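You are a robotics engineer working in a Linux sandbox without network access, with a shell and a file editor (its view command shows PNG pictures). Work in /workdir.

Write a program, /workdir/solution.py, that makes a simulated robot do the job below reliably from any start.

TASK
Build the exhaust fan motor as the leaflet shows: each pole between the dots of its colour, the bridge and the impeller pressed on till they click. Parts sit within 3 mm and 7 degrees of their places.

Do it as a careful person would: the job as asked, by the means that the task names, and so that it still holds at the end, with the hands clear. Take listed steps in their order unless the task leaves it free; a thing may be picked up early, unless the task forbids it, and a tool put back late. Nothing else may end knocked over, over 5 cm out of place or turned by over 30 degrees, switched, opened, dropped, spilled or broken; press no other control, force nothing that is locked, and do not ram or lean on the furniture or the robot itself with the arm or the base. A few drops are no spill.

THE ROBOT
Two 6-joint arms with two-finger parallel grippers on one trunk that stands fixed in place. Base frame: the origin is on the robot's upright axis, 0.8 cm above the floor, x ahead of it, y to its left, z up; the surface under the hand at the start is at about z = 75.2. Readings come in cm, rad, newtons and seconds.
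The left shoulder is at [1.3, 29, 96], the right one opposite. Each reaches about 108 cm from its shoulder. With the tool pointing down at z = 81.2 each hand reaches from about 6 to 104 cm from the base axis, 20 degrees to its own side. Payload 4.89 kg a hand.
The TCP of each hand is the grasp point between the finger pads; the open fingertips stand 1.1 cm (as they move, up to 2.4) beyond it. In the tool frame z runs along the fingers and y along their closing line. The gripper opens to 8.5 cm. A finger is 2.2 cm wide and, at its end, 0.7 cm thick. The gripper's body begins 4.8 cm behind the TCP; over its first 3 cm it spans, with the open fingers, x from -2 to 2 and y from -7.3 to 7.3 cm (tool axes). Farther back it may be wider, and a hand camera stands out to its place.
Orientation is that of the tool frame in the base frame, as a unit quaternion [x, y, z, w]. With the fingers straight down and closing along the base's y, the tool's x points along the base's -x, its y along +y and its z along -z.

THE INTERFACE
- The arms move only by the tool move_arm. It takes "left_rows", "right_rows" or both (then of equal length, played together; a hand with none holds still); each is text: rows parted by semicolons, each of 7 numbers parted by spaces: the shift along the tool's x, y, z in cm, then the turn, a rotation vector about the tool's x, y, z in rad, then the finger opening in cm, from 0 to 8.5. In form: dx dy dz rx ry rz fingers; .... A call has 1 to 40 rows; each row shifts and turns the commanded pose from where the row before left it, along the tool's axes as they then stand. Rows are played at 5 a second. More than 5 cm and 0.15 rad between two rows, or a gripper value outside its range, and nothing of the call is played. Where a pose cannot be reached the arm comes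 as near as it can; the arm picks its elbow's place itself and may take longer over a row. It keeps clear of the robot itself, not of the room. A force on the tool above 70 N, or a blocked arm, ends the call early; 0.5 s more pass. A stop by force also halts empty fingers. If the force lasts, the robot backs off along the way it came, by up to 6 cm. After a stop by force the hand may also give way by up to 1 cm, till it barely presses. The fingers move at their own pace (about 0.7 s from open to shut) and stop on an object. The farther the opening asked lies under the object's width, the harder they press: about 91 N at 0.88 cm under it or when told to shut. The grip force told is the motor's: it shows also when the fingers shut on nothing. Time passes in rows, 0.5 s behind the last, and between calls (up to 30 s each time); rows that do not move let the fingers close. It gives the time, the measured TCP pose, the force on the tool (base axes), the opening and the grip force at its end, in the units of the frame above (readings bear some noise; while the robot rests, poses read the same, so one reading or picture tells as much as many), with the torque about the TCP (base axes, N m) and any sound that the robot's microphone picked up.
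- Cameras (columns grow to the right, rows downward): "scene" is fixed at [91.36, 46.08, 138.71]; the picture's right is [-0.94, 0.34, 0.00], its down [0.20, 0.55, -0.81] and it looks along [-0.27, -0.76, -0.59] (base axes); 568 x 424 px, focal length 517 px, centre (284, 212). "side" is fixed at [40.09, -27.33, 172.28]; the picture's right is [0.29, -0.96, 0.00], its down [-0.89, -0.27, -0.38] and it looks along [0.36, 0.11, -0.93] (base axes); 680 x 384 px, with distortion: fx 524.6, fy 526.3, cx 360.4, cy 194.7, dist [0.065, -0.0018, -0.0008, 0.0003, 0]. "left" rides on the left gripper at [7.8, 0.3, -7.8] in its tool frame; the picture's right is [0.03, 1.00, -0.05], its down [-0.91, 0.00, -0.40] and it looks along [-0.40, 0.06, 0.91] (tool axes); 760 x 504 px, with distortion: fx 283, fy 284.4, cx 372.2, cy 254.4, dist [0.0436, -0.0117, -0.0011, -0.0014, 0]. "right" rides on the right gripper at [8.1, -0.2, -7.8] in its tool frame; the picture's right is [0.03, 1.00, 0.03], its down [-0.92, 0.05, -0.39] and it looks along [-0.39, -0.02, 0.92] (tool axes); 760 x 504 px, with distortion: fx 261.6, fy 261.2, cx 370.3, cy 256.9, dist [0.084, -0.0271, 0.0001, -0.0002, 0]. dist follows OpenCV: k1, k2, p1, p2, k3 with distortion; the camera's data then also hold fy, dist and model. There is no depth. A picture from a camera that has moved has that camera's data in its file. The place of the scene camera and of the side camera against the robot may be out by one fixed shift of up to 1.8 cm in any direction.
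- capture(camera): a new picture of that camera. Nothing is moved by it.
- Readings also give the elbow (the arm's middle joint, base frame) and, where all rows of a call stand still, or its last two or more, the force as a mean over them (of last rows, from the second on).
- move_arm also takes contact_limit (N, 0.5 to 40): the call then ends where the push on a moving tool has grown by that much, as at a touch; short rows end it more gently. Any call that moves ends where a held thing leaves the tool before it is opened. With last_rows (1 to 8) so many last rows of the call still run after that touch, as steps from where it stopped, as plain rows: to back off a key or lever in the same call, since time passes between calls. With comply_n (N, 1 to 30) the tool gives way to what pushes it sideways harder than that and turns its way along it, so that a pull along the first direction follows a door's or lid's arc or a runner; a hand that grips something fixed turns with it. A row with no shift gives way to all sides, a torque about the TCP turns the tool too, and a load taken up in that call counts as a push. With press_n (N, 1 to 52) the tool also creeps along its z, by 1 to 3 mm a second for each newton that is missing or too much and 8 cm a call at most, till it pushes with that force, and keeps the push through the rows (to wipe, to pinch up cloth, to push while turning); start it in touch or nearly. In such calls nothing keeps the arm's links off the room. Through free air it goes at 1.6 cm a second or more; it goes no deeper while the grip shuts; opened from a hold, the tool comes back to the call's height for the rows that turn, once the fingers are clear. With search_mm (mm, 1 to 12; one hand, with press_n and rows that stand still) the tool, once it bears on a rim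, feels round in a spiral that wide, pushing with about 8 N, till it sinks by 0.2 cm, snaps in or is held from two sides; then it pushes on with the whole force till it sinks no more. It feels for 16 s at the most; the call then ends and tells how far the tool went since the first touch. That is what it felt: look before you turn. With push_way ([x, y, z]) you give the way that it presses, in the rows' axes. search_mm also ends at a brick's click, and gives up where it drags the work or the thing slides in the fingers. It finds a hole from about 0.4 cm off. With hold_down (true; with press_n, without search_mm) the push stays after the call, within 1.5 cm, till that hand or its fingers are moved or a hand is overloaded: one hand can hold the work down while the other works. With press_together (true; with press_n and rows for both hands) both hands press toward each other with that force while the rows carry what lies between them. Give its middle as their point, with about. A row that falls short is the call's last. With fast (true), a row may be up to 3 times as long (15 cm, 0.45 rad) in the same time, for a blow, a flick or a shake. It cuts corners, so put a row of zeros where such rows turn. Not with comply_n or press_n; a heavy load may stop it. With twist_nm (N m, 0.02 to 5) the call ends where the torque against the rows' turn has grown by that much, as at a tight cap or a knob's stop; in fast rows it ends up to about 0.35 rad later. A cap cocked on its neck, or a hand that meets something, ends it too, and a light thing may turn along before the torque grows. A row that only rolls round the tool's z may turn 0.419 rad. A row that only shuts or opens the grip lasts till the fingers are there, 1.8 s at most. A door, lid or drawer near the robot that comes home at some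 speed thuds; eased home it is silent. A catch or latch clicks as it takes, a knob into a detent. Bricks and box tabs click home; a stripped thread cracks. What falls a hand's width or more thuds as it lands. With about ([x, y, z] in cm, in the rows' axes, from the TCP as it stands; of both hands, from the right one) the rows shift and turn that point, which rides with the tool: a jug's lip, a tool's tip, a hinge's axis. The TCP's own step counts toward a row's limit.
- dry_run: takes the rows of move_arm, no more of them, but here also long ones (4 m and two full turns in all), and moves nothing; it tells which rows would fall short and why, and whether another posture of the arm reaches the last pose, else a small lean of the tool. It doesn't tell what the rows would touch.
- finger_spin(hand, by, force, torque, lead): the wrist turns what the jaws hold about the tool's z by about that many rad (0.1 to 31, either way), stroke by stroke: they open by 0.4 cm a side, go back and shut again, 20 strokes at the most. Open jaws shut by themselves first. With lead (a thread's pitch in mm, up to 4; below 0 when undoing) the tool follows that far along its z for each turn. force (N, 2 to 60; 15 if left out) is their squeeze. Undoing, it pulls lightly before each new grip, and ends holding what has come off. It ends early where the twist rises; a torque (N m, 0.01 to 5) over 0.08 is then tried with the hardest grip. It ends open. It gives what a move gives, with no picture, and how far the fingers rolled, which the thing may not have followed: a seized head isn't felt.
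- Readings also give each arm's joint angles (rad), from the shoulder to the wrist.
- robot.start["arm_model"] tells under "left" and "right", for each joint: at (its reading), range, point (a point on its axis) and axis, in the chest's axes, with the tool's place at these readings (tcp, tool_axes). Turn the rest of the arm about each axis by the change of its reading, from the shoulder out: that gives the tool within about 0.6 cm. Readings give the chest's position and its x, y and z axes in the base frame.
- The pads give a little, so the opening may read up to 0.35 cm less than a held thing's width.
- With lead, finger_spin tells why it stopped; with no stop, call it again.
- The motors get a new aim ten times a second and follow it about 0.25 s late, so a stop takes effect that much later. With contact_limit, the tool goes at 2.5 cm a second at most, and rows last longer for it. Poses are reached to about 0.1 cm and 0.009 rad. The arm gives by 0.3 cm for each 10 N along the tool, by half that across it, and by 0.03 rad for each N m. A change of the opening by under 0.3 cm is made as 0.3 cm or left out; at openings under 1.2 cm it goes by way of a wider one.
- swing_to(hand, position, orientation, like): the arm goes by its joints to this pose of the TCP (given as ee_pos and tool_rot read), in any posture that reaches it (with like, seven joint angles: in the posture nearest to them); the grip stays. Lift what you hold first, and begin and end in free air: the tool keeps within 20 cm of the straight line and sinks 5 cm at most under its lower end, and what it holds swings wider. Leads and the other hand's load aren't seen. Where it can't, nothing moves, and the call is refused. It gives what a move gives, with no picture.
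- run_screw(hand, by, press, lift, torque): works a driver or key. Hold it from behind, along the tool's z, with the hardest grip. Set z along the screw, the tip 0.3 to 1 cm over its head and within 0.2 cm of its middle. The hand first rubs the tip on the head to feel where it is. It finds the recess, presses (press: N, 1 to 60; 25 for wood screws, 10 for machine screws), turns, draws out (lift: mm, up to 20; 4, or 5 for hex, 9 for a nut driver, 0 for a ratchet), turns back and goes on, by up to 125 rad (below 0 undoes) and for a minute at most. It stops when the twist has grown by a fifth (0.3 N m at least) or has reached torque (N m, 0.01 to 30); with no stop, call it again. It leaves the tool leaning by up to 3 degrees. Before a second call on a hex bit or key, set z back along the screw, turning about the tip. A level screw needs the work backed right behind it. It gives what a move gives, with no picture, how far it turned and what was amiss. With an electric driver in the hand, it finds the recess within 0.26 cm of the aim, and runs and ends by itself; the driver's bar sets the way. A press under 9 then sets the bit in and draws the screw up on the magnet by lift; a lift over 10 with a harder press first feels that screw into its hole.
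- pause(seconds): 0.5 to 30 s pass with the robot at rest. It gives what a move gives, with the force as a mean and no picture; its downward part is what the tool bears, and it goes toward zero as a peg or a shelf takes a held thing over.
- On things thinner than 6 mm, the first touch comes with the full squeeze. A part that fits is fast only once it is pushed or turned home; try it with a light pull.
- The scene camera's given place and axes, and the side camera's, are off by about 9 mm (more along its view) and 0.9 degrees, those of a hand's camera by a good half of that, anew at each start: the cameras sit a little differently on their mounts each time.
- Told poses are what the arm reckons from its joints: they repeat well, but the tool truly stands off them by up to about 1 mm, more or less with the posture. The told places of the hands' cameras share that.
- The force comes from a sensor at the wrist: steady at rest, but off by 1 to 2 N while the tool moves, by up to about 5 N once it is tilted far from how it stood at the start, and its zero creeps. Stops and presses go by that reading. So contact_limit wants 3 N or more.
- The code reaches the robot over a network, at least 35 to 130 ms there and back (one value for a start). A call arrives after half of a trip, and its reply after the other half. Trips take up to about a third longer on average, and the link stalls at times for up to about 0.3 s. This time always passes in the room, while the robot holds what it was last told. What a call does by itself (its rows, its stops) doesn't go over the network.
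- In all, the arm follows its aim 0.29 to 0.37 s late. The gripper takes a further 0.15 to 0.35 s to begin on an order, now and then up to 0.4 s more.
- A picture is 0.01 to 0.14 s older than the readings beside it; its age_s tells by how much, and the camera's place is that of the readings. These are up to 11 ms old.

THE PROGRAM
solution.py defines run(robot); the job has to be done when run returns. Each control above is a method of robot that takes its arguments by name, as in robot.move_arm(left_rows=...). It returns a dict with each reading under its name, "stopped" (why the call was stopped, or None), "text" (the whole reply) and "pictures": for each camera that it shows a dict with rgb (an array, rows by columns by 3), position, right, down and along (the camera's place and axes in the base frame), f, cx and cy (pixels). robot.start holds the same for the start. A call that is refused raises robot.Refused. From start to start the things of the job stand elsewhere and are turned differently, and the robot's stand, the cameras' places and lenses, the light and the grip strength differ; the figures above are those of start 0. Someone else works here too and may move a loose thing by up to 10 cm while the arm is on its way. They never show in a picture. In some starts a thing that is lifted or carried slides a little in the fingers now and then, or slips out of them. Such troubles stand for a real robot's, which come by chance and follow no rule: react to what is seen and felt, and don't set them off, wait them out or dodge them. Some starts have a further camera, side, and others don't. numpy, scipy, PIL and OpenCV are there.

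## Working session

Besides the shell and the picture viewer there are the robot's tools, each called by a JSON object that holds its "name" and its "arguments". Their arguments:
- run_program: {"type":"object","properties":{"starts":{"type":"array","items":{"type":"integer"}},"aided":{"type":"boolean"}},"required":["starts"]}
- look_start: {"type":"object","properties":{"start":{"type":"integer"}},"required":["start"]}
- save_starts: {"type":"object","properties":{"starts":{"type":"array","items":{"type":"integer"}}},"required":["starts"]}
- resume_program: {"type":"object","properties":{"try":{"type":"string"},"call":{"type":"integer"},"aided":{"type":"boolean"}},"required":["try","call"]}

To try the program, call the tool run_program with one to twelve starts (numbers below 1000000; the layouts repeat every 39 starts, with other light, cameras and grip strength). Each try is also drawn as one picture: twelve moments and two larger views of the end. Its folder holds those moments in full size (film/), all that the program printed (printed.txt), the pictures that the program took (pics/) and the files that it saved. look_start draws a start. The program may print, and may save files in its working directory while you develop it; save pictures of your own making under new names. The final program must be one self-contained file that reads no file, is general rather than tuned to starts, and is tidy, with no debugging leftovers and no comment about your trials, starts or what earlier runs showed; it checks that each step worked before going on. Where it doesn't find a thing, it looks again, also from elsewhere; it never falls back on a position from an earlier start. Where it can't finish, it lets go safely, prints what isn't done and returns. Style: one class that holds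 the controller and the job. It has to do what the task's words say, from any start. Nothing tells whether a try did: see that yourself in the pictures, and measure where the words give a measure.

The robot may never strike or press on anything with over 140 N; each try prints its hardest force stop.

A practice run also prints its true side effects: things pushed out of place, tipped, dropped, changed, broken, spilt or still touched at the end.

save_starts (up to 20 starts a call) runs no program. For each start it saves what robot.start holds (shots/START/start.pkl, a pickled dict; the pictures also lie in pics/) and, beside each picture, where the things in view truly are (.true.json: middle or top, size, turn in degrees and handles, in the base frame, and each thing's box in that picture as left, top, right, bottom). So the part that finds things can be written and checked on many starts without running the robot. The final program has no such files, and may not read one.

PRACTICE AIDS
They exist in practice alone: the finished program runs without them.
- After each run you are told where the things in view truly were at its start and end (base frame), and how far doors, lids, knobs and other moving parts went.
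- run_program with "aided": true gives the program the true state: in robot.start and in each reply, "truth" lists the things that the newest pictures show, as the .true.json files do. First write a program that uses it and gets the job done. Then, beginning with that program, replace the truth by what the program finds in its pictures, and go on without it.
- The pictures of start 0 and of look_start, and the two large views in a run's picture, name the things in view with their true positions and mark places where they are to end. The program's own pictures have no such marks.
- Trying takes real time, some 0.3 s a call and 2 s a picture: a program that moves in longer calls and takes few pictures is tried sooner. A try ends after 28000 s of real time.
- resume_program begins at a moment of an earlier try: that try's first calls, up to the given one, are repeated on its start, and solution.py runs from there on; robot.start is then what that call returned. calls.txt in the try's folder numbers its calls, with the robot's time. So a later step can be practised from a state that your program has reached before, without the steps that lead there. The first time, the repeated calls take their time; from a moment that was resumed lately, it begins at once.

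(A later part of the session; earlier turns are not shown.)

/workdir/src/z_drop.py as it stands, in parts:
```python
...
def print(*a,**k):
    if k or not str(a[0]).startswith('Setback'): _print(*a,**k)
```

{"name": "run_program", "arguments": {"starts": [3120,5851,5892,5933,5974,6015,6056,6097,6140,6181,6222,6267], "aided": false}}

```text
start 3120: the program ran to its end; ended at 522 s after 232 calls; force stops 0; side effects: none; picture: runs/032_start3120/film.png
truly, at the start (base frame, cm): red wound pole middle [75.9, -1.5, 78.1], turned 144.0 degrees; fibre separator middle [87.6, 3.3, 78.6], turned -177.0 degrees; blue wound pole middle [70.1, -7.0, 78.1], turned 46.0 degrees; fibre separator middle [86.7, -1.6, 78.6], turned -176.0 degrees; red wound pole middle [78.1, -7.1, 78.1], turned -122.0 degrees; fibre separator middle [84.9, -5.5, 78.6], turned -165.0 degrees; blue wound pole middle [67.3, -1.2, 78.1], turned 143.0 degrees; fibre separator middle [84.9, -11.4, 78.6], turned 171.0 degrees; cage rotor middle [65.5, -38.8, 80.1], turned 86.0 degrees; bearing bridge middle [89.7, -23.5, 77.7], turned -85.0 degrees; green impeller middle [83.8, -40.1, 77.6], turned -175.0 degrees; right emergency stop head middle [70.6, 10.8, 77.6], turned to -0.0 degrees (shut 0.0, open 45.0); right emergency stop middle [70.6, 10.8, 77.1], slid to -0.0 (shut 0.0, open 0.5); right pause button middle [67.9, 7.6, 76.2], slid to -0.0 (shut 0.0, open 0.4); right start button middle [67.8, 13.4, 76.2], slid to -0.0 (shut 0.0, open 0.4); rusty wound stator middle [76.4, 15.0, 81.2], turned -154.0 degrees
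truly, at the end (base frame, cm): red wound pole middle [72.6, -19.9, 79.3], turned 140.0 degrees; fibre separator middle [80.5, -22.2, 79.8], turned -175.0 degrees; blue wound pole middle [73.1, -25.8, 79.3], turned -130.0 degrees; fibre separator middle [76.2, -27.3, 79.8], turned 95.0 degrees; red wound pole middle [79.1, -25.3, 79.3], turned -40.0 degrees; fibre separator middle [75.4, -17.8, 79.8], turned -85.0 degrees; blue wound pole middle [78.6, -19.4, 79.3], turned 50.0 degrees; fibre separator middle [71.1, -23.0, 79.8], turned -175.0 degrees; cage rotor middle [75.9, -22.6, 81.6], turned 149.0 degrees; bearing bridge middle [75.8, -22.6, 83.6], turned 95.0 degrees; green impeller middle [75.9, -22.8, 86.2], turned -85.0 degrees; motor frame middle [75.8, -22.6, 79.9], turned -85.0 degrees; small green screwdriver middle [65.0, 25.0, 81.4], turned -37.0 degrees; exhaust fan board middle [79.0, -22.3, 76.3], turned -85.0 degrees; wound stator middle [73.3, 45.3, 89.3], turned 136.0 degrees; right start button middle [67.8, 13.4, 76.2], slid to -0.0 (shut 0.0, open 0.4)
truly, parts that move: right emergency stop head turns from 0 (shut) to 45 (open) degrees: -0 at the start, -0 to -0 on the way, -0 at the end; right emergency stop slides from 0 (shut) to 5 (open) mm: -0 at the start, -0 to -0 on the way, -0 at the end; right pause button slides from 0 (shut) to 4 (open) mm: -0 at the start, -0 to -0 on the way, -0 at the end; right start button slides from 0 (shut) to 4 (open) mm: -0 at the start, -0 to -0 on the way, -0 at the end; tester power switch turns from -14 (shut) to 14 (open) degrees: -14 at the start, -14 to -14 on the way, -14 at the end
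The motor is built.

start 5851: the program ran to its end; ended at 493 s after 222 calls; force stops 0; side effects: none; picture: runs/032_start5851/film.png
truly, at the start (base frame, cm): red wound pole middle [74.8, -19.2, 79.2], turned 117.0 degrees; fibre separator middle [92.5, -8.5, 79.7], turned -178.0 degrees; blue wound pole middle [85.1, -18.4, 79.2], turned 54.0 degrees; fibre separator middle [91.1, -12.2, 79.7], turned -163.0 degrees; red wound pole middle [85.0, -10.4, 79.2], turned -132.0 degrees; fibre separator middle [92.1, -15.3, 79.7], turned -178.0 degrees; blue wound pole middle [76.7, -12.2, 79.2], turned 67.0 degrees; fibre separator middle [93.4, -19.5, 79.7], turned -170.0 degrees; cage rotor middle [69.7, -48.2, 81.1], turned 29.0 degrees; bearing bridge middle [94.8, -34.0, 78.8], turned -91.0 degrees; green impeller middle [87.5, -49.7, 78.7], turned 179.0 degrees; right start button middle [76.8, 4.8, 77.3], slid to -0.0 (shut 0.0, open 0.4); right emergency stop head middle [79.2, 1.9, 78.7], turned to -0.0 degrees (shut 0.0, open 45.0); right pause button middle [76.2, -1.0, 77.3], slid to -0.0 (shut 0.0, open 0.4); right emergency stop middle [79.2, 1.9, 78.2], slid to -0.0 (shut 0.0, open 0.5); small green screwdriver middle [75.0, 24.1, 77.0], turned 95.0 degrees
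truly, at the end (base frame, cm): red wound pole middle [78.4, -28.9, 80.4], turned 134.0 degrees; fibre separator middle [86.0, -31.9, 80.9], turned 179.0 degrees; blue wound pole middle [78.2, -34.7, 80.4], turned -135.0 degrees; fibre separator middle [76.6, -31.8, 80.9], turned 179.0 degrees; red wound pole middle [84.1, -34.9, 80.4], turned -46.0 degrees; fibre separator middle [81.2, -36.5, 80.9], turned 89.0 degrees; blue wound pole middle [84.2, -28.9, 80.4], turned 44.0 degrees; fibre separator middle [81.4, -27.2, 80.9], turned -91.0 degrees; cage rotor middle [81.3, -31.8, 82.6], turned 91.0 degrees; bearing bridge middle [81.3, -31.8, 84.6], turned -91.0 degrees; green impeller middle [81.3, -32.0, 87.2], turned -91.0 degrees; motor frame middle [81.3, -31.8, 81.0], turned -91.0 degrees; exhaust fan board middle [84.5, -31.9, 77.4], turned -91.0 degrees; right pause button middle [76.2, -1.0, 77.3], slid to -0.0 (shut 0.0, open 0.4); right emergency stop head middle [79.2, 1.9, 78.7], turned to -0.0 degrees (shut 0.0, open 45.0); right emergency stop middle [79.2, 1.9, 78.2], slid to -0.0 (shut 0.0, open 0.5)
truly, parts that move: right start button slides from 0 (shut) to 4 (open) mm: -0 at the start, -0 to -0 on the way, -0 at the end; right emergency stop head turns from 0 (shut) to 45 (open) degrees: -0 at the start, -0 to -0 on the way, -0 at the end; right pause button slides from 0 (shut) to 4 (open) mm: -0 at the start, -0 to -0 on the way, -0 at the end; right emergency stop slides from 0 (shut) to 5 (open) mm: -0 at the start, -0 to -0 on the way, -0 at the end
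The motor is built.

start 5892: the program ran to its end; ended at 532 s after 237 calls; force stops 0; side effects: none; picture: runs/032_start5892/film.png
truly, at the start (base frame, cm): red wound pole middle [82.4, -12.8, 78.7], turned 61.0 degrees; fibre separator middle [90.7, -5.9, 79.2], turned 177.0 degrees; blue wound pole middle [75.4, -5.0, 78.7], turned -75.0 degrees; fibre separator middle [88.1, -8.3, 79.2], turned -177.0 degrees; red wound pole middle [73.5, -16.5, 78.7], turned -172.0 degrees; fibre separator middle [91.0, -12.9, 79.2], turned -160.0 degrees; blue wound pole middle [80.3, -8.2, 78.7], turned 51.0 degrees; fibre separator middle [91.3, -16.0, 79.2], turned -167.0 degrees; cage rotor middle [67.2, -44.7, 78.0], turned -75.0 degrees; bearing bridge middle [94.1, -27.8, 78.3], turned -85.0 degrees; green impeller middle [88.8, -43.7, 78.2], turned -175.0 degrees; right start button middle [72.3, 8.8, 76.9], slid to -0.0 (shut 0.0, open 0.4); right emergency stop head middle [75.1, 6.2, 78.3], turned to -0.0 degrees (shut 0.0, open 45.0); right pause button middle [72.4, 3.0, 76.9], slid to -0.0 (shut 0.0, open 0.4); right emergency stop middle [75.1, 6.2, 77.9], slid to -0.0 (shut 0.0, open 0.5); rusty wound stator middle [80.8, 10.5, 82.0], turned -153.0 degrees
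truly, at the end (base frame, cm): red wound pole middle [77.7, -24.6, 79.9], turned 139.0 degrees; fibre separator middle [85.4, -26.8, 80.4], turned -175.0 degrees; blue wound pole middle [78.2, -30.2, 79.9], turned -128.0 degrees; fibre separator middle [81.2, -31.7, 80.4], turned 95.0 degrees; red wound pole middle [83.9, -29.8, 79.9], turned -39.0 degrees; fibre separator middle [76.2, -27.6, 80.4], turned -174.0 degrees; blue wound pole middle [83.4, -24.0, 79.9], turned 51.0 degrees; fibre separator middle [80.4, -22.6, 80.4], turned 95.0 degrees; cage rotor middle [80.9, -27.2, 82.1], turned -136.0 degrees; bearing bridge middle [80.8, -27.1, 84.0], turned -85.0 degrees; green impeller middle [80.9, -27.3, 86.5], turned -84.0 degrees; motor frame middle [80.8, -27.1, 80.5], turned -85.0 degrees; exhaust fan board middle [83.9, -26.8, 77.0], turned -85.0 degrees; right pause button middle [72.4, 3.0, 76.9], slid to -0.0 (shut 0.0, open 0.4); right emergency stop head middle [75.1, 6.2, 78.3], turned to -0.0 degrees (shut 0.0, open 45.0); right emergency stop middle [75.1, 6.2, 77.9], slid to -0.0 (shut 0.0, open 0.5)
truly, parts that move: right start button slides from 0 (shut) to 4 (open) mm: -0 at the start, -0 to -0 on the way, -0 at the end; right emergency stop head turns from 0 (shut) to 45 (open) degrees: -0 at the start, -0 to -0 on the way, -0 at the end; right pause button slides from 0 (shut) to 4 (open) mm: -0 at the start, -0 to -0 on the way, -0 at the end; right emergency stop slides from 0 (shut) to 5 (open) mm: -0 at the start, -0 to -0 on the way, -0 at the end
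Setback: the impeller is no longer where it was.
The motor is built.

start 5933: the program ran to its end; ended at 781 s after 323 calls; force stops 0; side effects: none; picture: runs/032_start5933/film.png
truly, at the start (base frame, cm): red wound pole middle [73.3, -18.7, 78.7], turned 135.0 degrees; fibre separator middle [90.9, -18.4, 79.2], turned 169.0 degrees; blue wound pole middle [75.8, -27.5, 78.7], turned -67.0 degrees; fibre separator middle [93.7, -22.2, 79.2], turned -170.0 degrees; red wound pole middle [79.7, -18.7, 78.8], turned 64.0 degrees; fibre separator middle [92.0, -25.1, 79.2], turned 166.0 degrees; blue wound pole middle [84.5, -26.0, 78.8], turned -133.0 degrees; fibre separator middle [92.5, -29.2, 79.2], turned -169.0 degrees; cage rotor middle [64.6, -46.5, 80.7], turned -114.0 degrees; bearing bridge middle [93.8, -43.5, 78.4], turned -89.0 degrees; green impeller middle [87.0, -59.2, 78.3], turned -179.0 degrees; small green screwdriver middle [70.6, 11.3, 76.7], turned 44.0 degrees; right start button middle [75.0, -5.2, 76.9], slid to -0.0 (shut 0.0, open 0.4); right pause button middle [74.6, -11.0, 76.9], slid to -0.0 (shut 0.0, open 0.4); right emergency stop head middle [77.6, -7.9, 78.3], turned to -0.0 degrees (shut 0.0, open 45.0); right emergency stop middle [77.6, -7.9, 77.9], slid to -0.0 (shut 0.0, open 0.5)
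truly, at the end (base frame, cm): red wound pole middle [77.4, -38.8, 79.9], turned 136.0 degrees; fibre separator middle [75.8, -41.7, 80.4], turned -180.0 degrees; blue wound pole middle [77.5, -44.6, 79.9], turned -135.0 degrees; fibre separator middle [80.3, -37.1, 80.4], turned 90.0 degrees; red wound pole middle [83.3, -44.6, 79.9], turned -44.0 degrees; fibre separator middle [85.1, -41.7, 80.4], turned -179.0 degrees; blue wound pole middle [83.2, -38.7, 79.9], turned 45.0 degrees; fibre separator middle [80.4, -46.4, 80.4], turned 91.0 degrees; cage rotor middle [80.4, -41.7, 82.1], turned -111.0 degrees; bearing bridge middle [80.4, -41.7, 84.1], turned -90.0 degrees; green impeller middle [80.4, -41.9, 86.7], turned -89.0 degrees; motor frame middle [80.4, -41.7, 80.5], turned -89.0 degrees; exhaust fan board middle [83.5, -41.7, 77.0], turned -89.0 degrees; right pause button middle [74.6, -11.0, 76.9], slid to -0.0 (shut 0.0, open 0.4); right emergency stop head middle [77.6, -7.9, 78.3], turned to -0.0 degrees (shut 0.0, open 45.0); right emergency stop middle [77.6, -7.9, 77.9], slid to -0.0 (shut 0.0, open 0.5)
truly, parts that move: right start button slides from 0 (shut) to 4 (open) mm: -0 at the start, -0 to -0 on the way, -0 at the end; right pause button slides from 0 (shut) to 4 (open) mm: -0 at the start, -0 to -0 on the way, -0 at the end; right emergency stop head turns from 0 (shut) to 45 (open) degrees: -0 at the start, -0 to -0 on the way, -0 at the end; right emergency stop slides from 0 (shut) to 5 (open) mm: -0 at the start, -0 to -0 on the way, -0 at the end
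Setback: the separator slipped out of the fingers.
Setback: the separator slipped out of the fingers.
Setback: the separator slipped out of the fingers.
The motor is built.

start 5974: the program ran to its end; ended at 505 s after 222 calls; force stops 0; side effects: none; picture: runs/032_start5974/film.png
truly, at the start (base frame, cm): red wound pole middle [78.8, -20.9, 78.4], turned -91.0 degrees; fibre separator middle [86.5, -12.1, 78.9], turned 171.0 degrees; blue wound pole middle [68.0, -11.6, 78.4], turned 111.0 degrees; fibre separator middle [86.3, -15.9, 78.9], turned 168.0 degrees; red wound pole middle [76.1, -15.5, 78.4], turned 127.0 degrees; fibre separator middle [86.1, -19.3, 78.9], turned 173.0 degrees; blue wound pole middle [69.8, -19.1, 78.4], turned 24.0 degrees; fibre separator middle [85.7, -26.7, 78.9], turned 160.0 degrees; cage rotor middle [58.3, -40.4, 80.4], turned -169.0 degrees; bearing bridge middle [87.3, -38.4, 78.0], turned -92.0 degrees; green impeller middle [79.4, -54.2, 77.9], turned 178.0 degrees; motor frame middle [73.5, -35.8, 80.2], turned -92.0 degrees; right emergency stop head middle [72.5, -1.9, 77.8], turned to -0.0 degrees (shut 0.0, open 45.0); right pause button middle [69.4, -4.8, 76.5], slid to -0.0 (shut 0.0, open 0.4); right start button middle [70.1, 0.9, 76.5], slid to -0.0 (shut 0.0, open 0.4); right emergency stop middle [72.5, -1.9, 77.4], slid to -0.0 (shut 0.0, open 0.5)
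truly, at the end (base frame, cm): red wound pole middle [76.4, -38.9, 79.6], turned -47.0 degrees; fibre separator middle [73.7, -31.0, 80.1], turned -92.0 degrees; blue wound pole middle [76.6, -32.9, 79.6], turned 43.0 degrees; fibre separator middle [78.3, -36.0, 80.1], turned 178.0 degrees; red wound pole middle [70.7, -32.7, 79.6], turned 133.0 degrees; fibre separator middle [73.3, -40.5, 80.1], turned 88.0 degrees; blue wound pole middle [70.4, -38.7, 79.6], turned -137.0 degrees; fibre separator middle [68.8, -35.6, 80.1], turned 178.0 degrees; cage rotor middle [73.5, -35.8, 81.9], turned -119.0 degrees; bearing bridge middle [73.5, -35.8, 83.9], turned -92.0 degrees; green impeller middle [73.5, -36.0, 86.6], turned -92.0 degrees; motor frame middle [73.5, -35.8, 80.2], turned -92.0 degrees; exhaust fan board middle [76.8, -35.9, 76.6], turned -92.0 degrees; right pause button middle [69.4, -4.8, 76.5], slid to -0.0 (shut 0.0, open 0.4); right emergency stop head middle [72.5, -1.9, 77.8], turned to -0.0 degrees (shut 0.0, open 45.0); right emergency stop middle [72.5, -1.9, 77.4], slid to -0.0 (shut 0.0, open 0.5)
truly, parts that move: right emergency stop head turns from 0 (shut) to 45 (open) degrees: -0 at the start, -0 to -0 on the way, -0 at the end; right pause button slides from 0 (shut) to 4 (open) mm: -0 at the start, -0 to -0 on the way, -0 at the end; right start button slides from 0 (shut) to 4 (open) mm: -0 at the start, -0 to -0 on the way, -0 at the end; right emergency stop slides from 0 (shut) to 5 (open) mm: -0 at the start, -0 to -0 on the way, -0 at the end
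The motor is built.

start 6015: the program ran to its end; ended at 542 s after 237 calls; force stops 0; side effects: none; picture: runs/032_start6015/film.png
truly, at the start (base frame, cm): red wound pole middle [71.6, -15.3, 79.9], turned 66.0 degrees; fibre separator middle [78.8, -2.5, 80.4], turned 178.0 degrees; blue wound pole middle [68.7, -5.6, 79.9], turned 65.0 degrees; fibre separator middle [78.3, -9.8, 80.4], turned -160.0 degrees; red wound pole middle [63.1, -14.4, 79.9], turned -105.0 degrees; fibre separator middle [80.1, -11.5, 80.4], turned -175.0 degrees; blue wound pole middle [60.4, -8.7, 79.9], turned -55.0 degrees; fibre separator middle [79.4, -16.8, 80.4], turned -176.0 degrees; cage rotor middle [57.0, -40.5, 81.9], turned 95.0 degrees; bearing bridge middle [82.9, -28.5, 79.5], turned -85.0 degrees; green impeller middle [77.1, -45.0, 79.4], turned -175.0 degrees; right emergency stop head middle [63.8, 5.8, 79.4], turned to -0.0 degrees (shut 0.0, open 45.0); right emergency stop middle [63.8, 5.8, 78.9], slid to -0.0 (shut 0.0, open 0.5); right pause button middle [61.1, 2.6, 78.0], slid to -0.0 (shut 0.0, open 0.4); small green screwdriver middle [55.3, 16.3, 83.4], turned 159.0 degrees; right start button middle [61.1, 8.4, 78.0], slid to -0.0 (shut 0.0, open 0.4)
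truly, at the end (base frame, cm): red wound pole middle [66.0, -24.9, 81.1], turned 140.0 degrees; fibre separator middle [68.8, -22.9, 81.6], turned -86.0 degrees; blue wound pole middle [71.8, -24.5, 81.1], turned 50.0 degrees; fibre separator middle [64.5, -28.0, 81.6], turned -175.0 degrees; red wound pole middle [72.3, -30.3, 81.1], turned -40.0 degrees; fibre separator middle [73.9, -27.3, 81.6], turned -175.0 degrees; blue wound pole middle [66.4, -30.9, 81.1], turned -130.0 degrees; fibre separator middle [69.5, -32.4, 81.6], turned 95.0 degrees; cage rotor middle [69.1, -27.6, 83.4], turned 129.0 degrees; bearing bridge middle [69.1, -27.6, 85.4], turned -85.0 degrees; green impeller middle [69.1, -27.8, 88.0], turned -85.0 degrees; motor frame middle [69.1, -27.6, 81.7], turned -85.0 degrees; small green screwdriver middle [55.3, 16.3, 83.4], turned 159.0 degrees; exhaust fan board middle [72.3, -27.4, 78.1], turned -85.0 degrees; right pause button middle [61.1, 2.6, 78.0], slid to -0.0 (shut 0.0, open 0.4); wound stator middle [66.6, 40.3, 91.1], turned 136.0 degrees
truly, parts that move: right emergency stop head turns from 0 (shut) to 45 (open) degrees: -0 at the start, -0 to -0 on the way, -0 at the end; right emergency stop slides from 0 (shut) to 5 (open) mm: -0 at the start, -0 to -0 on the way, -0 at the end; right pause button slides from 0 (shut) to 4 (open) mm: -0 at the start, -0 to -0 on the way, -0 at the end; right start button slides from 0 (shut) to 4 (open) mm: -0 at the start, -0 to -0 on the way, -0 at the end
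The motor is built.

start 6056: the program ran to its end; ended at 702 s after 273 calls; force stops 0; side effects: none; picture: runs/032_start6056/film.png
truly, at the start (base frame, cm): red wound pole middle [75.8, -12.7, 79.2], turned -103.0 degrees; fibre separator middle [86.3, -6.1, 79.7], turned -178.0 degrees; blue wound pole middle [69.6, -16.9, 79.2], turned -1.0 degrees; fibre separator middle [87.5, -10.1, 79.7], turned -177.0 degrees; red wound pole middle [69.1, -7.1, 79.2], turned -127.0 degrees; fibre separator middle [87.2, -12.5, 79.7], turned -176.0 degrees; blue wound pole middle [79.1, -5.9, 79.2], turned 138.0 degrees; fibre separator middle [88.0, -17.7, 79.7], turned 173.0 degrees; cage rotor middle [65.5, -44.1, 81.3], turned -74.0 degrees; bearing bridge middle [89.8, -29.7, 78.8], turned -86.0 degrees; green impeller middle [83.6, -46.3, 78.7], turned -176.0 degrees; right emergency stop head middle [71.2, 4.9, 78.7], turned to -0.0 degrees (shut 0.0, open 45.0); right start button middle [68.5, 7.5, 77.3], slid to -0.0 (shut 0.0, open 0.4); right emergency stop middle [71.2, 4.9, 78.2], slid to -0.0 (shut 0.0, open 0.5); right pause button middle [68.4, 1.7, 77.3], slid to -0.0 (shut 0.0, open 0.4); rusty wound stator middle [77.1, 9.0, 82.3], turned -155.0 degrees
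truly, at the end (base frame, cm): red wound pole middle [72.5, -25.9, 80.5], turned 138.0 degrees; fibre separator middle [76.1, -33.4, 81.0], turned 94.0 degrees; blue wound pole middle [73.0, -31.8, 80.5], turned -132.0 degrees; fibre separator middle [80.6, -28.2, 81.0], turned -176.0 degrees; red wound pole middle [78.9, -31.4, 80.5], turned -41.0 degrees; fibre separator middle [70.9, -28.9, 81.0], turned -176.0 degrees; blue wound pole middle [78.5, -25.4, 80.5], turned 49.0 degrees; fibre separator middle [75.4, -23.8, 81.0], turned -86.0 degrees; cage rotor middle [75.8, -28.6, 82.7], turned 16.0 degrees; bearing bridge middle [75.8, -28.6, 84.8], turned -86.0 degrees; green impeller middle [75.8, -28.8, 87.4], turned -86.0 degrees; motor frame middle [75.8, -28.6, 81.1], turned -86.0 degrees; exhaust fan board middle [79.0, -28.4, 77.4], turned -86.0 degrees; right pause button middle [68.4, 1.7, 77.3], slid to -0.0 (shut 0.0, open 0.4); wound stator middle [74.5, 39.4, 90.4], turned 135.0 degrees; small green screwdriver middle [65.7, 24.5, 77.0], turned 109.0 degrees
truly, parts that move: right emergency stop head turns from 0 (shut) to 45 (open) degrees: -0 at the start, -0 to -0 on the way, -0 at the end; right start button slides from 0 (shut) to 4 (open) mm: -0 at the start, -0 to -0 on the way, -0 at the end; right emergency stop slides from 0 (shut) to 5 (open) mm: -0 at the start, -0 to -0 on the way, -0 at the end; right pause button slides from 0 (shut) to 4 (open) mm: -0 at the start, -0 to -0 on the way, -0 at the end
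Setback: the red pole slipped out of the fingers.
Setback: the red pole has been moved.
The motor is built.

start 6097: the program ran to its end; ended at 715 s after 280 calls; force stops 0; side effects: none; picture: runs/032_start6097/film.png
truly, at the start (base frame, cm): red wound pole middle [60.6, -12.1, 79.6], turned -167.0 degrees; fibre separator middle [80.0, -10.7, 80.1], turned -167.0 degrees; blue wound pole middle [62.0, -21.6, 79.6], turned -87.0 degrees; fibre separator middle [80.1, -15.1, 80.1], turned 175.0 degrees; red wound pole middle [68.2, -21.8, 79.6], turned 174.0 degrees; fibre separator middle [79.9, -20.2, 80.1], turned -178.0 degrees; blue wound pole middle [67.2, -15.1, 79.6], turned -170.0 degrees; fibre separator middle [79.4, -22.1, 80.1], turned 180.0 degrees; cage rotor middle [54.1, -43.6, 81.6], turned -54.0 degrees; bearing bridge middle [81.9, -37.8, 79.2], turned -88.0 degrees; green impeller middle [75.0, -54.5, 79.1], turned -178.0 degrees; right emergency stop head middle [64.3, -2.5, 79.0], turned to -0.0 degrees (shut 0.0, open 45.0); right emergency stop middle [64.3, -2.5, 78.6], slid to -0.0 (shut 0.0, open 0.5); right pause button middle [61.5, -5.6, 77.6], slid to -0.0 (shut 0.0, open 0.4); right start button middle [61.7, 0.2, 77.6], slid to -0.0 (shut 0.0, open 0.4); rusty wound stator middle [70.4, 1.4, 82.6], turned -157.0 degrees
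truly, at the end (base frame, cm): red wound pole middle [70.9, -39.1, 80.8], turned -44.0 degrees; fibre separator middle [67.9, -41.0, 81.4], turned 92.0 degrees; blue wound pole middle [64.8, -39.3, 80.8], turned -133.0 degrees; fibre separator middle [72.5, -36.1, 81.4], turned -178.0 degrees; red wound pole middle [64.6, -33.2, 80.8], turned 136.0 degrees; fibre separator middle [62.8, -36.5, 81.4], turned 2.0 degrees; blue wound pole middle [70.6, -33.1, 80.8], turned 47.0 degrees; fibre separator middle [67.5, -31.3, 81.4], turned 91.0 degrees; cage rotor middle [67.7, -36.2, 83.2], turned -24.0 degrees; bearing bridge middle [67.7, -36.2, 85.2], turned -88.0 degrees; green impeller middle [67.7, -36.3, 87.9], turned -88.0 degrees; motor frame middle [67.7, -36.2, 81.5], turned -88.0 degrees; exhaust fan board middle [71.0, -36.1, 77.8], turned -88.0 degrees; right pause button middle [61.5, -5.6, 77.6], slid to -0.0 (shut 0.0, open 0.4); small green screwdriver middle [57.9, 11.1, 77.3], turned 62.0 degrees; right emergency stop head middle [64.3, -2.5, 79.0], turned to -0.0 degrees (shut 0.0, open 45.0)
truly, parts that move: right emergency stop head turns from 0 (shut) to 45 (open) degrees: -0 at the start, -0 to -0 on the way, -0 at the end; right emergency stop slides from 0 (shut) to 5 (open) mm: -0 at the start, -0 to -0 on the way, -0 at the end; right pause button slides from 0 (shut) to 4 (open) mm: -0 at the start, -0 to -0 on the way, -0 at the end; right start button slides from 0 (shut) to 4 (open) mm: -0 at the start, -0 to -0 on the way, -0 at the end
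Setback: the red pole is no longer where it was.
Setback: the separator slipped out of the fingers.
The motor is built.

start 6140: the program ran to its end; ended at 553 s after 246 calls; force stops 0; side effects: none; picture: runs/032_start6140/film.png
truly, at the start (base frame, cm): red wound pole middle [72.0, -18.9, 78.4], turned 155.0 degrees; fibre separator middle [89.2, -18.3, 78.9], turned -176.0 degrees; blue wound pole middle [70.6, -25.6, 78.4], turned -35.0 degrees; fibre separator middle [88.5, -22.4, 78.9], turned 166.0 degrees; red wound pole middle [80.2, -26.3, 78.4], turned 147.0 degrees; fibre separator middle [88.6, -29.3, 78.9], turned -173.0 degrees; blue wound pole middle [76.7, -22.4, 78.4], turned 146.0 degrees; fibre separator middle [89.9, -32.0, 78.9], turned 179.0 degrees; cage rotor middle [61.8, -52.3, 80.4], turned 39.0 degrees; bearing bridge middle [90.3, -44.7, 78.0], turned -92.0 degrees; green impeller middle [82.4, -60.5, 77.9], turned 178.0 degrees; small green screwdriver middle [70.2, 7.1, 76.2], turned 78.0 degrees; right start button middle [73.2, -5.3, 76.5], slid to -0.0 (shut 0.0, open 0.4); right emergency stop head middle [75.6, -8.2, 77.9], turned to -0.0 degrees (shut 0.0, open 45.0); right emergency stop middle [75.6, -8.2, 77.4], slid to -0.0 (shut 0.0, open 0.5); right pause button middle [72.5, -11.1, 76.5], slid to -0.0 (shut 0.0, open 0.4)
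truly, at the end (base frame, cm): red wound pole middle [73.7, -38.9, 79.6], turned 133.0 degrees; fibre separator middle [76.3, -46.9, 80.1], turned 88.0 degrees; blue wound pole middle [73.4, -44.8, 79.6], turned -137.0 degrees; fibre separator middle [71.7, -41.9, 80.1], turned -3.0 degrees; red wound pole middle [79.4, -45.1, 79.6], turned -48.0 degrees; fibre separator middle [81.4, -42.2, 80.1], turned 178.0 degrees; blue wound pole middle [79.7, -39.1, 79.6], turned 43.0 degrees; fibre separator middle [76.7, -37.2, 80.1], turned 87.0 degrees; cage rotor middle [76.5, -42.1, 81.9], turned -59.0 degrees; bearing bridge middle [76.5, -42.0, 83.9], turned -92.0 degrees; green impeller middle [76.5, -42.3, 86.6], turned -93.0 degrees; motor frame middle [76.5, -42.0, 80.3], turned -92.0 degrees; exhaust fan board middle [79.8, -42.2, 76.6], turned -92.0 degrees; right pause button middle [72.5, -11.1, 76.5], slid to -0.0 (shut 0.0, open 0.4); right emergency stop head middle [75.6, -8.2, 77.9], turned to -0.0 degrees (shut 0.0, open 45.0); right emergency stop middle [75.6, -8.2, 77.4], slid to -0.0 (shut 0.0, open 0.5)
truly, parts that move: right start button slides from 0 (shut) to 4 (open) mm: -0 at the start, -0 to -0 on the way, -0 at the end; right emergency stop head turns from 0 (shut) to 45 (open) degrees: -0 at the start, -0 to -0 on the way, -0 at the end; right emergency stop slides from 0 (shut) to 5 (open) mm: -0 at the start, -0 to -0 on the way, -0 at the end; right pause button slides from 0 (shut) to 4 (open) mm: -0 at the start, -0 to -0 on the way, -0 at the end
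Setback: the separator slipped out of the fingers.
The motor is built.

start 6181: the program ran to its end; ended at 560 s after 261 calls; force stops 0; side effects: none; picture: runs/032_start6181/film.png
truly, at the start (base frame, cm): red wound pole middle [74.5, -24.1, 78.4], turned -104.0 degrees; fibre separator middle [91.3, -14.8, 78.9], turned -175.0 degrees; blue wound pole middle [82.4, -25.7, 78.4], turned -143.0 degrees; fibre separator middle [92.3, -20.1, 78.9], turned -170.0 degrees; red wound pole middle [79.7, -17.3, 78.4], turned -63.0 degrees; fibre separator middle [92.7, -23.5, 78.9], turned -158.0 degrees; blue wound pole middle [73.4, -16.2, 78.4], turned 79.0 degrees; fibre separator middle [92.4, -27.4, 78.9], turned 173.0 degrees; cage rotor middle [65.9, -49.5, 80.4], turned -115.0 degrees; bearing bridge middle [94.7, -39.3, 78.0], turned -85.0 degrees; green impeller middle [88.8, -56.0, 77.9], turned -175.0 degrees; small green screwdriver middle [67.3, 5.6, 81.9], turned -30.0 degrees; right start button middle [72.9, -2.4, 76.4], slid to -0.0 (shut 0.0, open 0.4); wound stator middle [78.5, 29.6, 89.5], turned 136.0 degrees; right emergency stop head middle [75.6, -4.9, 77.8], turned to -0.0 degrees (shut 0.0, open 45.0); right emergency stop middle [75.6, -4.9, 77.4], slid to -0.0 (shut 0.0, open 0.5)
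truly, at the end (base frame, cm): red wound pole middle [77.6, -35.6, 79.6], turned 139.0 degrees; fibre separator middle [81.2, -43.2, 80.1], turned 94.0 degrees; blue wound pole middle [78.0, -41.5, 79.6], turned -131.0 degrees; fibre separator middle [80.4, -33.5, 80.1], turned 94.0 degrees; red wound pole middle [84.0, -41.1, 79.6], turned -40.0 degrees; fibre separator middle [76.0, -38.8, 80.1], turned -175.0 degrees; blue wound pole middle [83.5, -35.2, 79.6], turned 50.0 degrees; fibre separator middle [85.5, -38.0, 80.1], turned -176.0 degrees; cage rotor middle [80.8, -38.4, 81.9], turned -140.0 degrees; bearing bridge middle [80.8, -38.4, 83.9], turned -86.0 degrees; green impeller middle [80.8, -38.6, 86.5], turned -87.0 degrees; motor frame middle [80.8, -38.4, 80.2], turned -86.0 degrees; exhaust fan board middle [84.0, -38.1, 76.6], turned -85.0 degrees; right pause button middle [72.9, -8.2, 76.4], slid to -0.0 (shut 0.0, open 0.4); right emergency stop head middle [75.6, -4.9, 77.8], turned to -0.0 degrees (shut 0.0, open 45.0); right emergency stop middle [75.6, -4.9, 77.4], slid to -0.0 (shut 0.0, open 0.5)
truly, parts that move: right start button slides from 0 (shut) to 4 (open) mm: -0 at the start, -0 to -0 on the way, -0 at the end; right emergency stop head turns from 0 (shut) to 45 (open) degrees: -0 at the start, -0 to -0 on the way, -0 at the end; right emergency stop slides from 0 (shut) to 5 (open) mm: -0 at the start, -0 to -0 on the way, -0 at the end; right pause button slides from 0 (shut) to 4 (open) mm: -0 at the start, -0 to -0 on the way, -0 at the end
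Setback: the blue pole is no longer where it was.
Setback: the red pole slipped out of the fingers.
The motor is built.

start 6222: the program ran to its end; ended at 576 s after 234 calls; force stops 0; side effects: none; picture: runs/032_start6222/film.png
truly, at the start (base frame, cm): red wound pole middle [61.5, -14.5, 78.5], turned 158.0 degrees; fibre separator middle [78.9, -16.3, 79.0], turned -176.0 degrees; blue wound pole middle [62.2, -19.2, 78.5], turned 149.0 degrees; fibre separator middle [80.8, -19.3, 79.0], turned -165.0 degrees; red wound pole middle [70.1, -24.6, 78.5], turned -25.0 degrees; fibre separator middle [80.5, -21.7, 79.0], turned -176.0 degrees; blue wound pole middle [72.2, -18.1, 78.5], turned -161.0 degrees; fibre separator middle [80.7, -23.9, 79.0], turned -180.0 degrees; cage rotor middle [56.0, -50.6, 80.4], turned -78.0 degrees; bearing bridge middle [82.9, -37.7, 78.1], turned -86.0 degrees; green impeller middle [77.2, -53.1, 78.0], turned -176.0 degrees; right emergency stop head middle [65.1, -3.1, 78.1], turned to -0.0 degrees (shut 0.0, open 45.0); right emergency stop middle [65.1, -3.1, 77.7], slid to -0.0 (shut 0.0, open 0.5); right start button middle [62.4, -0.5, 76.8], slid to -0.0 (shut 0.0, open 0.4); right pause button middle [62.4, -6.3, 76.8], slid to -0.0 (shut 0.0, open 0.4); rusty wound stator middle [71.1, 1.0, 81.8], turned -155.0 degrees
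truly, at the end (base frame, cm): red wound pole middle [67.0, -34.0, 79.6], turned 139.0 degrees; fibre separator middle [70.3, -41.1, 80.1], turned 94.0 degrees; blue wound pole middle [72.5, -33.7, 79.6], turned 49.0 degrees; fibre separator middle [69.6, -32.1, 80.1], turned -86.0 degrees; red wound pole middle [73.0, -39.2, 79.6], turned -43.0 degrees; fibre separator middle [74.4, -36.3, 80.1], turned -176.0 degrees; blue wound pole middle [67.3, -39.5, 79.6], turned -132.0 degrees; fibre separator middle [65.5, -37.0, 80.1], turned -176.0 degrees; cage rotor middle [70.0, -36.6, 81.7], turned -133.0 degrees; bearing bridge middle [70.0, -36.6, 83.6], turned -86.0 degrees; green impeller middle [70.0, -36.8, 86.1], turned -86.0 degrees; motor frame middle [70.0, -36.6, 80.2], turned -86.0 degrees; exhaust fan board middle [73.0, -36.4, 76.8], turned -86.0 degrees; right pause button middle [62.4, -6.3, 76.8], slid to -0.0 (shut 0.0, open 0.4); small green screwdriver middle [58.8, 13.1, 76.6], turned 86.0 degrees; wound stator middle [68.6, 31.3, 89.9], turned 135.0 degrees
truly, parts that move: right emergency stop head turns from 0 (shut) to 45 (open) degrees: -0 at the start, -0 to -0 on the way, -0 at the end; right emergency stop slides from 0 (shut) to 5 (open) mm: -0 at the start, -0 to -0 on the way, -0 at the end; right start button slides from 0 (shut) to 4 (open) mm: -0 at the start, -0 to -0 on the way, -0 at the end; right pause button slides from 0 (shut) to 4 (open) mm: -0 at the start, -0 to -0 on the way, -0 at the end
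The motor is built.

start 6267: the program ran to its end; ended at 526 s after 235 calls; force stops 0; side effects: none; picture: runs/032_start6267/film.png
truly, at the start (base frame, cm): red wound pole middle [60.5, -17.7, 78.8], turned 76.0 degrees; fibre separator middle [79.2, -7.5, 79.3], turned -169.0 degrees; blue wound pole middle [61.9, -11.9, 78.8], turned -91.0 degrees; fibre separator middle [80.8, -12.6, 79.3], turned 179.0 degrees; red wound pole middle [69.7, -9.0, 78.8], turned -153.0 degrees; fibre separator middle [78.9, -15.1, 79.3], turned -179.0 degrees; blue wound pole middle [71.3, -15.8, 78.8], turned 174.0 degrees; fibre separator middle [79.6, -22.4, 79.3], turned 172.0 degrees; cage rotor middle [53.8, -44.4, 80.8], turned 73.0 degrees; bearing bridge middle [81.7, -33.9, 78.4], turned -91.0 degrees; green impeller middle [74.0, -50.0, 78.3], turned 179.0 degrees; right emergency stop head middle [66.2, 2.3, 78.2], turned to -0.0 degrees (shut 0.0, open 45.0); right start button middle [63.7, 5.2, 76.8], slid to -0.0 (shut 0.0, open 0.4); right emergency stop middle [66.2, 2.3, 77.8], slid to -0.0 (shut 0.0, open 0.5); right pause button middle [63.1, -0.6, 76.8], slid to -0.0 (shut 0.0, open 0.4); rusty wound stator middle [72.4, 5.9, 81.9], turned -160.0 degrees
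truly, at the end (base frame, cm): red wound pole middle [64.9, -28.4, 80.0], turned 133.0 degrees; fibre separator middle [67.7, -36.3, 80.5], turned 89.0 degrees; blue wound pole middle [64.7, -34.4, 80.0], turned -136.0 degrees; fibre separator middle [72.6, -31.7, 80.5], turned 178.0 degrees; red wound pole middle [70.8, -34.6, 80.0], turned -46.0 degrees; fibre separator middle [63.0, -31.4, 80.5], turned 179.0 degrees; blue wound pole middle [70.9, -28.6, 80.0], turned 43.0 degrees; fibre separator middle [67.9, -26.7, 80.5], turned -92.0 degrees; cage rotor middle [67.8, -31.5, 82.3], turned 127.0 degrees; bearing bridge middle [67.8, -31.5, 84.4], turned -92.0 degrees; green impeller middle [67.8, -31.7, 87.0], turned -91.0 degrees; motor frame middle [67.8, -31.5, 80.6], turned -91.0 degrees; exhaust fan board middle [71.0, -31.6, 77.0], turned -91.0 degrees; right pause button middle [63.1, -0.6, 76.8], slid to -0.0 (shut 0.0, open 0.4); right emergency stop head middle [66.2, 2.3, 78.2], turned to -0.0 degrees (shut 0.0, open 45.0); right emergency stop middle [66.2, 2.3, 77.8], slid to -0.0 (shut 0.0, open 0.5)
truly, parts that move: right emergency stop head turns from 0 (shut) to 45 (open) degrees: -0 at the start, -0 to -0 on the way, -0 at the end; right start button slides from 0 (shut) to 4 (open) mm: -0 at the start, -0 to -0 on the way, -0 at the end; right emergency stop slides from 0 (shut) to 5 (open) mm: -0 at the start, -0 to -0 on the way, -0 at the end; right pause button slides from 0 (shut) to 4 (open) mm: -0 at the start, -0 to -0 on the way, -0 at the end
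The motor is built.
```

```bash
cd /workdir && cmp runs/032_start6267/solution.py solution.py && echo SAME && python3 -c "import ast;t=ast.parse(open('solution.py').read());print([ (type(n).__name__, getattr(n,'name','')) for n in t.body if isinstance(n,(ast.ClassDef,ast.FunctionDef))])" && wc -l solution.py && grep -nE "open\(|truth|pickle|imwrite|\.save\(" solution.py; ls runs | tail -12
```

```text
SAME
[('FunctionDef', 'shift'), ('FunctionDef', 'turn'), ('FunctionDef', 'nudge'), ('FunctionDef', 'inverse'), ('FunctionDef', 'rotvec'), ('FunctionDef', 'moved'), ('FunctionDef', 'norm'), ('FunctionDef', 'unit'), ('FunctionDef', 'axes'), ('FunctionDef', 'stack'), ('FunctionDef', 'grid'), ('FunctionDef', 'rectangle'), ('FunctionDef', 'circle'), ('FunctionDef', 'level'), ('FunctionDef', 'line'), ('FunctionDef', 'ring'), ('FunctionDef', 'solid'), ('FunctionDef', 'prism'), ('FunctionDef', 'wire'), ('FunctionDef', 'block'), ('FunctionDef', 'rod'), ('FunctionDef', 'put'), ('FunctionDef', 'shape'), ('FunctionDef', 'surface'), ('FunctionDef', 'hidden'), ('FunctionDef', 'gaps'), ('FunctionDef', 'gap'), ('FunctionDef', 'outline'), ('FunctionDef', 'frame_pieces'), ('FunctionDef', 'pole_pieces'), ('FunctionDef', 'separator_pieces'), ('FunctionDef', 'rotor_pieces'), ('FunctionDef', 'bridge_pieces'), ('FunctionDef', 'impeller_pieces'), ('FunctionDef', 'span'), ('FunctionDef', 'pinch'), ('FunctionDef', 'make_kind'), ('FunctionDef', 'flip'), ('FunctionDef', 'pole_kind'), ('FunctionDef', 'separator_kind'), ('FunctionDef', 'rotor_kind'), ('FunctionDef', 'bridge_kind'), ('FunctionDef', 'impeller_kind'), ('FunctionDef', 'make_kinds'), ('FunctionDef', 'holder_pieces'), ('FunctionDef', 'room_shape'), ('FunctionDef', 'fingertip'), ('FunctionDef', 'fingertips'), ('FunctionDef', 'hand_shape'), ('FunctionDef',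 'make_view'), ('FunctionDef', 'project'), ('FunctionDef', 'cast'), ('FunctionDef', 'inside'), ('FunctionDef', 'sample'), ('FunctionDef', 'in_sight'), ('FunctionDef', 'seen_edges'), ('FunctionDef', 'shown_share'), ('FunctionDef', 'match_edges'), ('FunctionDef', 'misfit'), ('FunctionDef', 'solve'), ('FunctionDef', 'fit'), ('FunctionDef', 'dot_blobs'), ('FunctionDef', 'find_dots'), ('FunctionDef', 'tint'), ('FunctionDef', 'prepare'), ('FunctionDef', 'aspects'), ('FunctionDef', 'rate'), ('FunctionDef', 'leaders'), ('FunctionDef', 'climb'), ('FunctionDef', 'backed'), ('FunctionDef', 'vacant'), ('FunctionDef', 'lying'), ('ClassDef', 'Trouble'), ('ClassDef', 'MotorBuilder'), ('FunctionDef', 'run')]
1703 solution.py
032_start3120
032_start5851
032_start5892
032_start5933
032_start5974
032_start6015
032_start6056
032_start6097
032_start6140
032_start6181
032_start6222
032_start6267
```

View /workdir/runs/032_start5933/film.png

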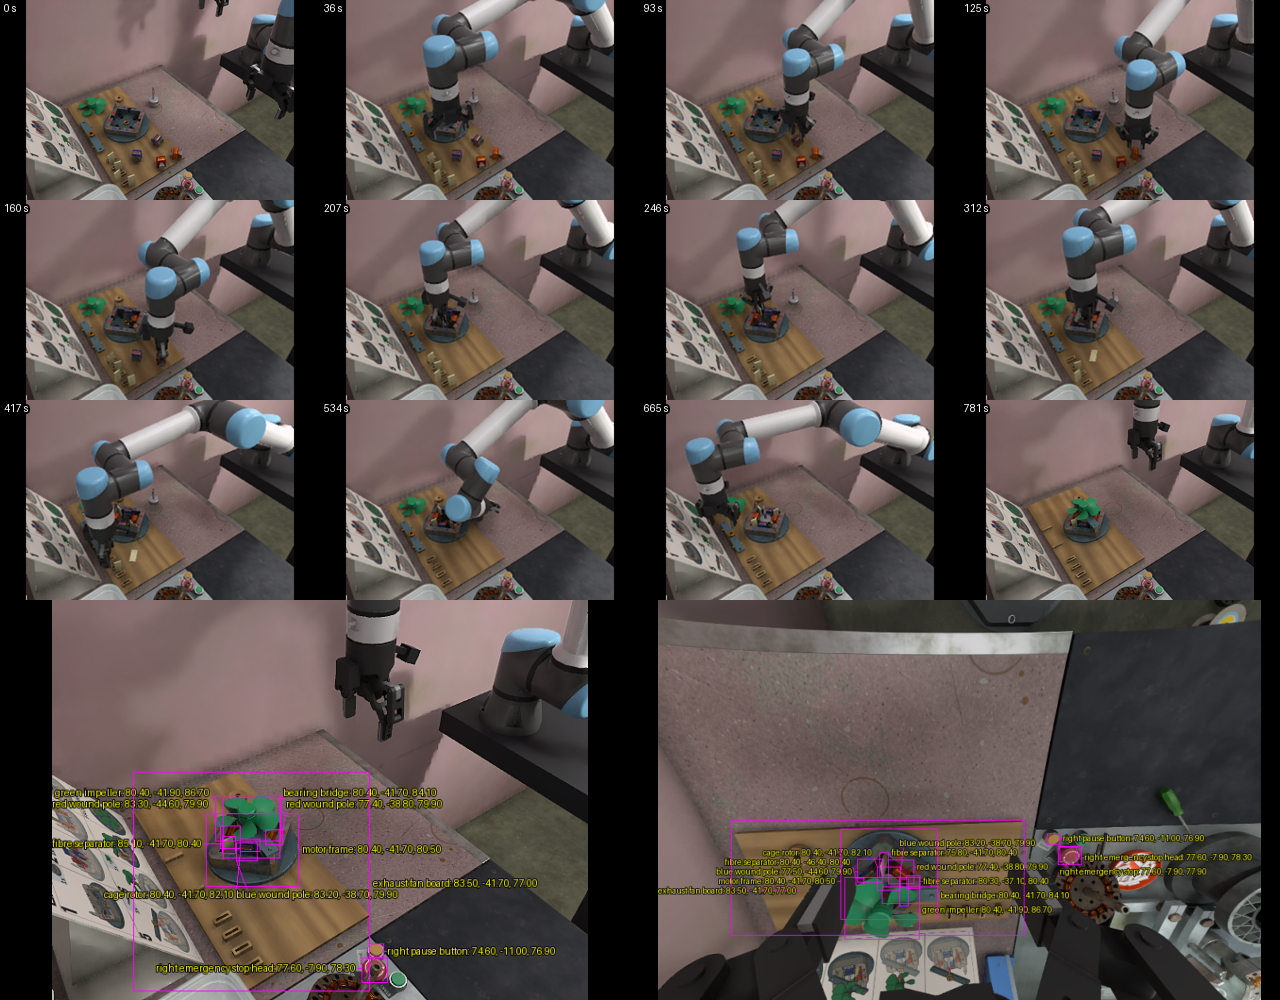

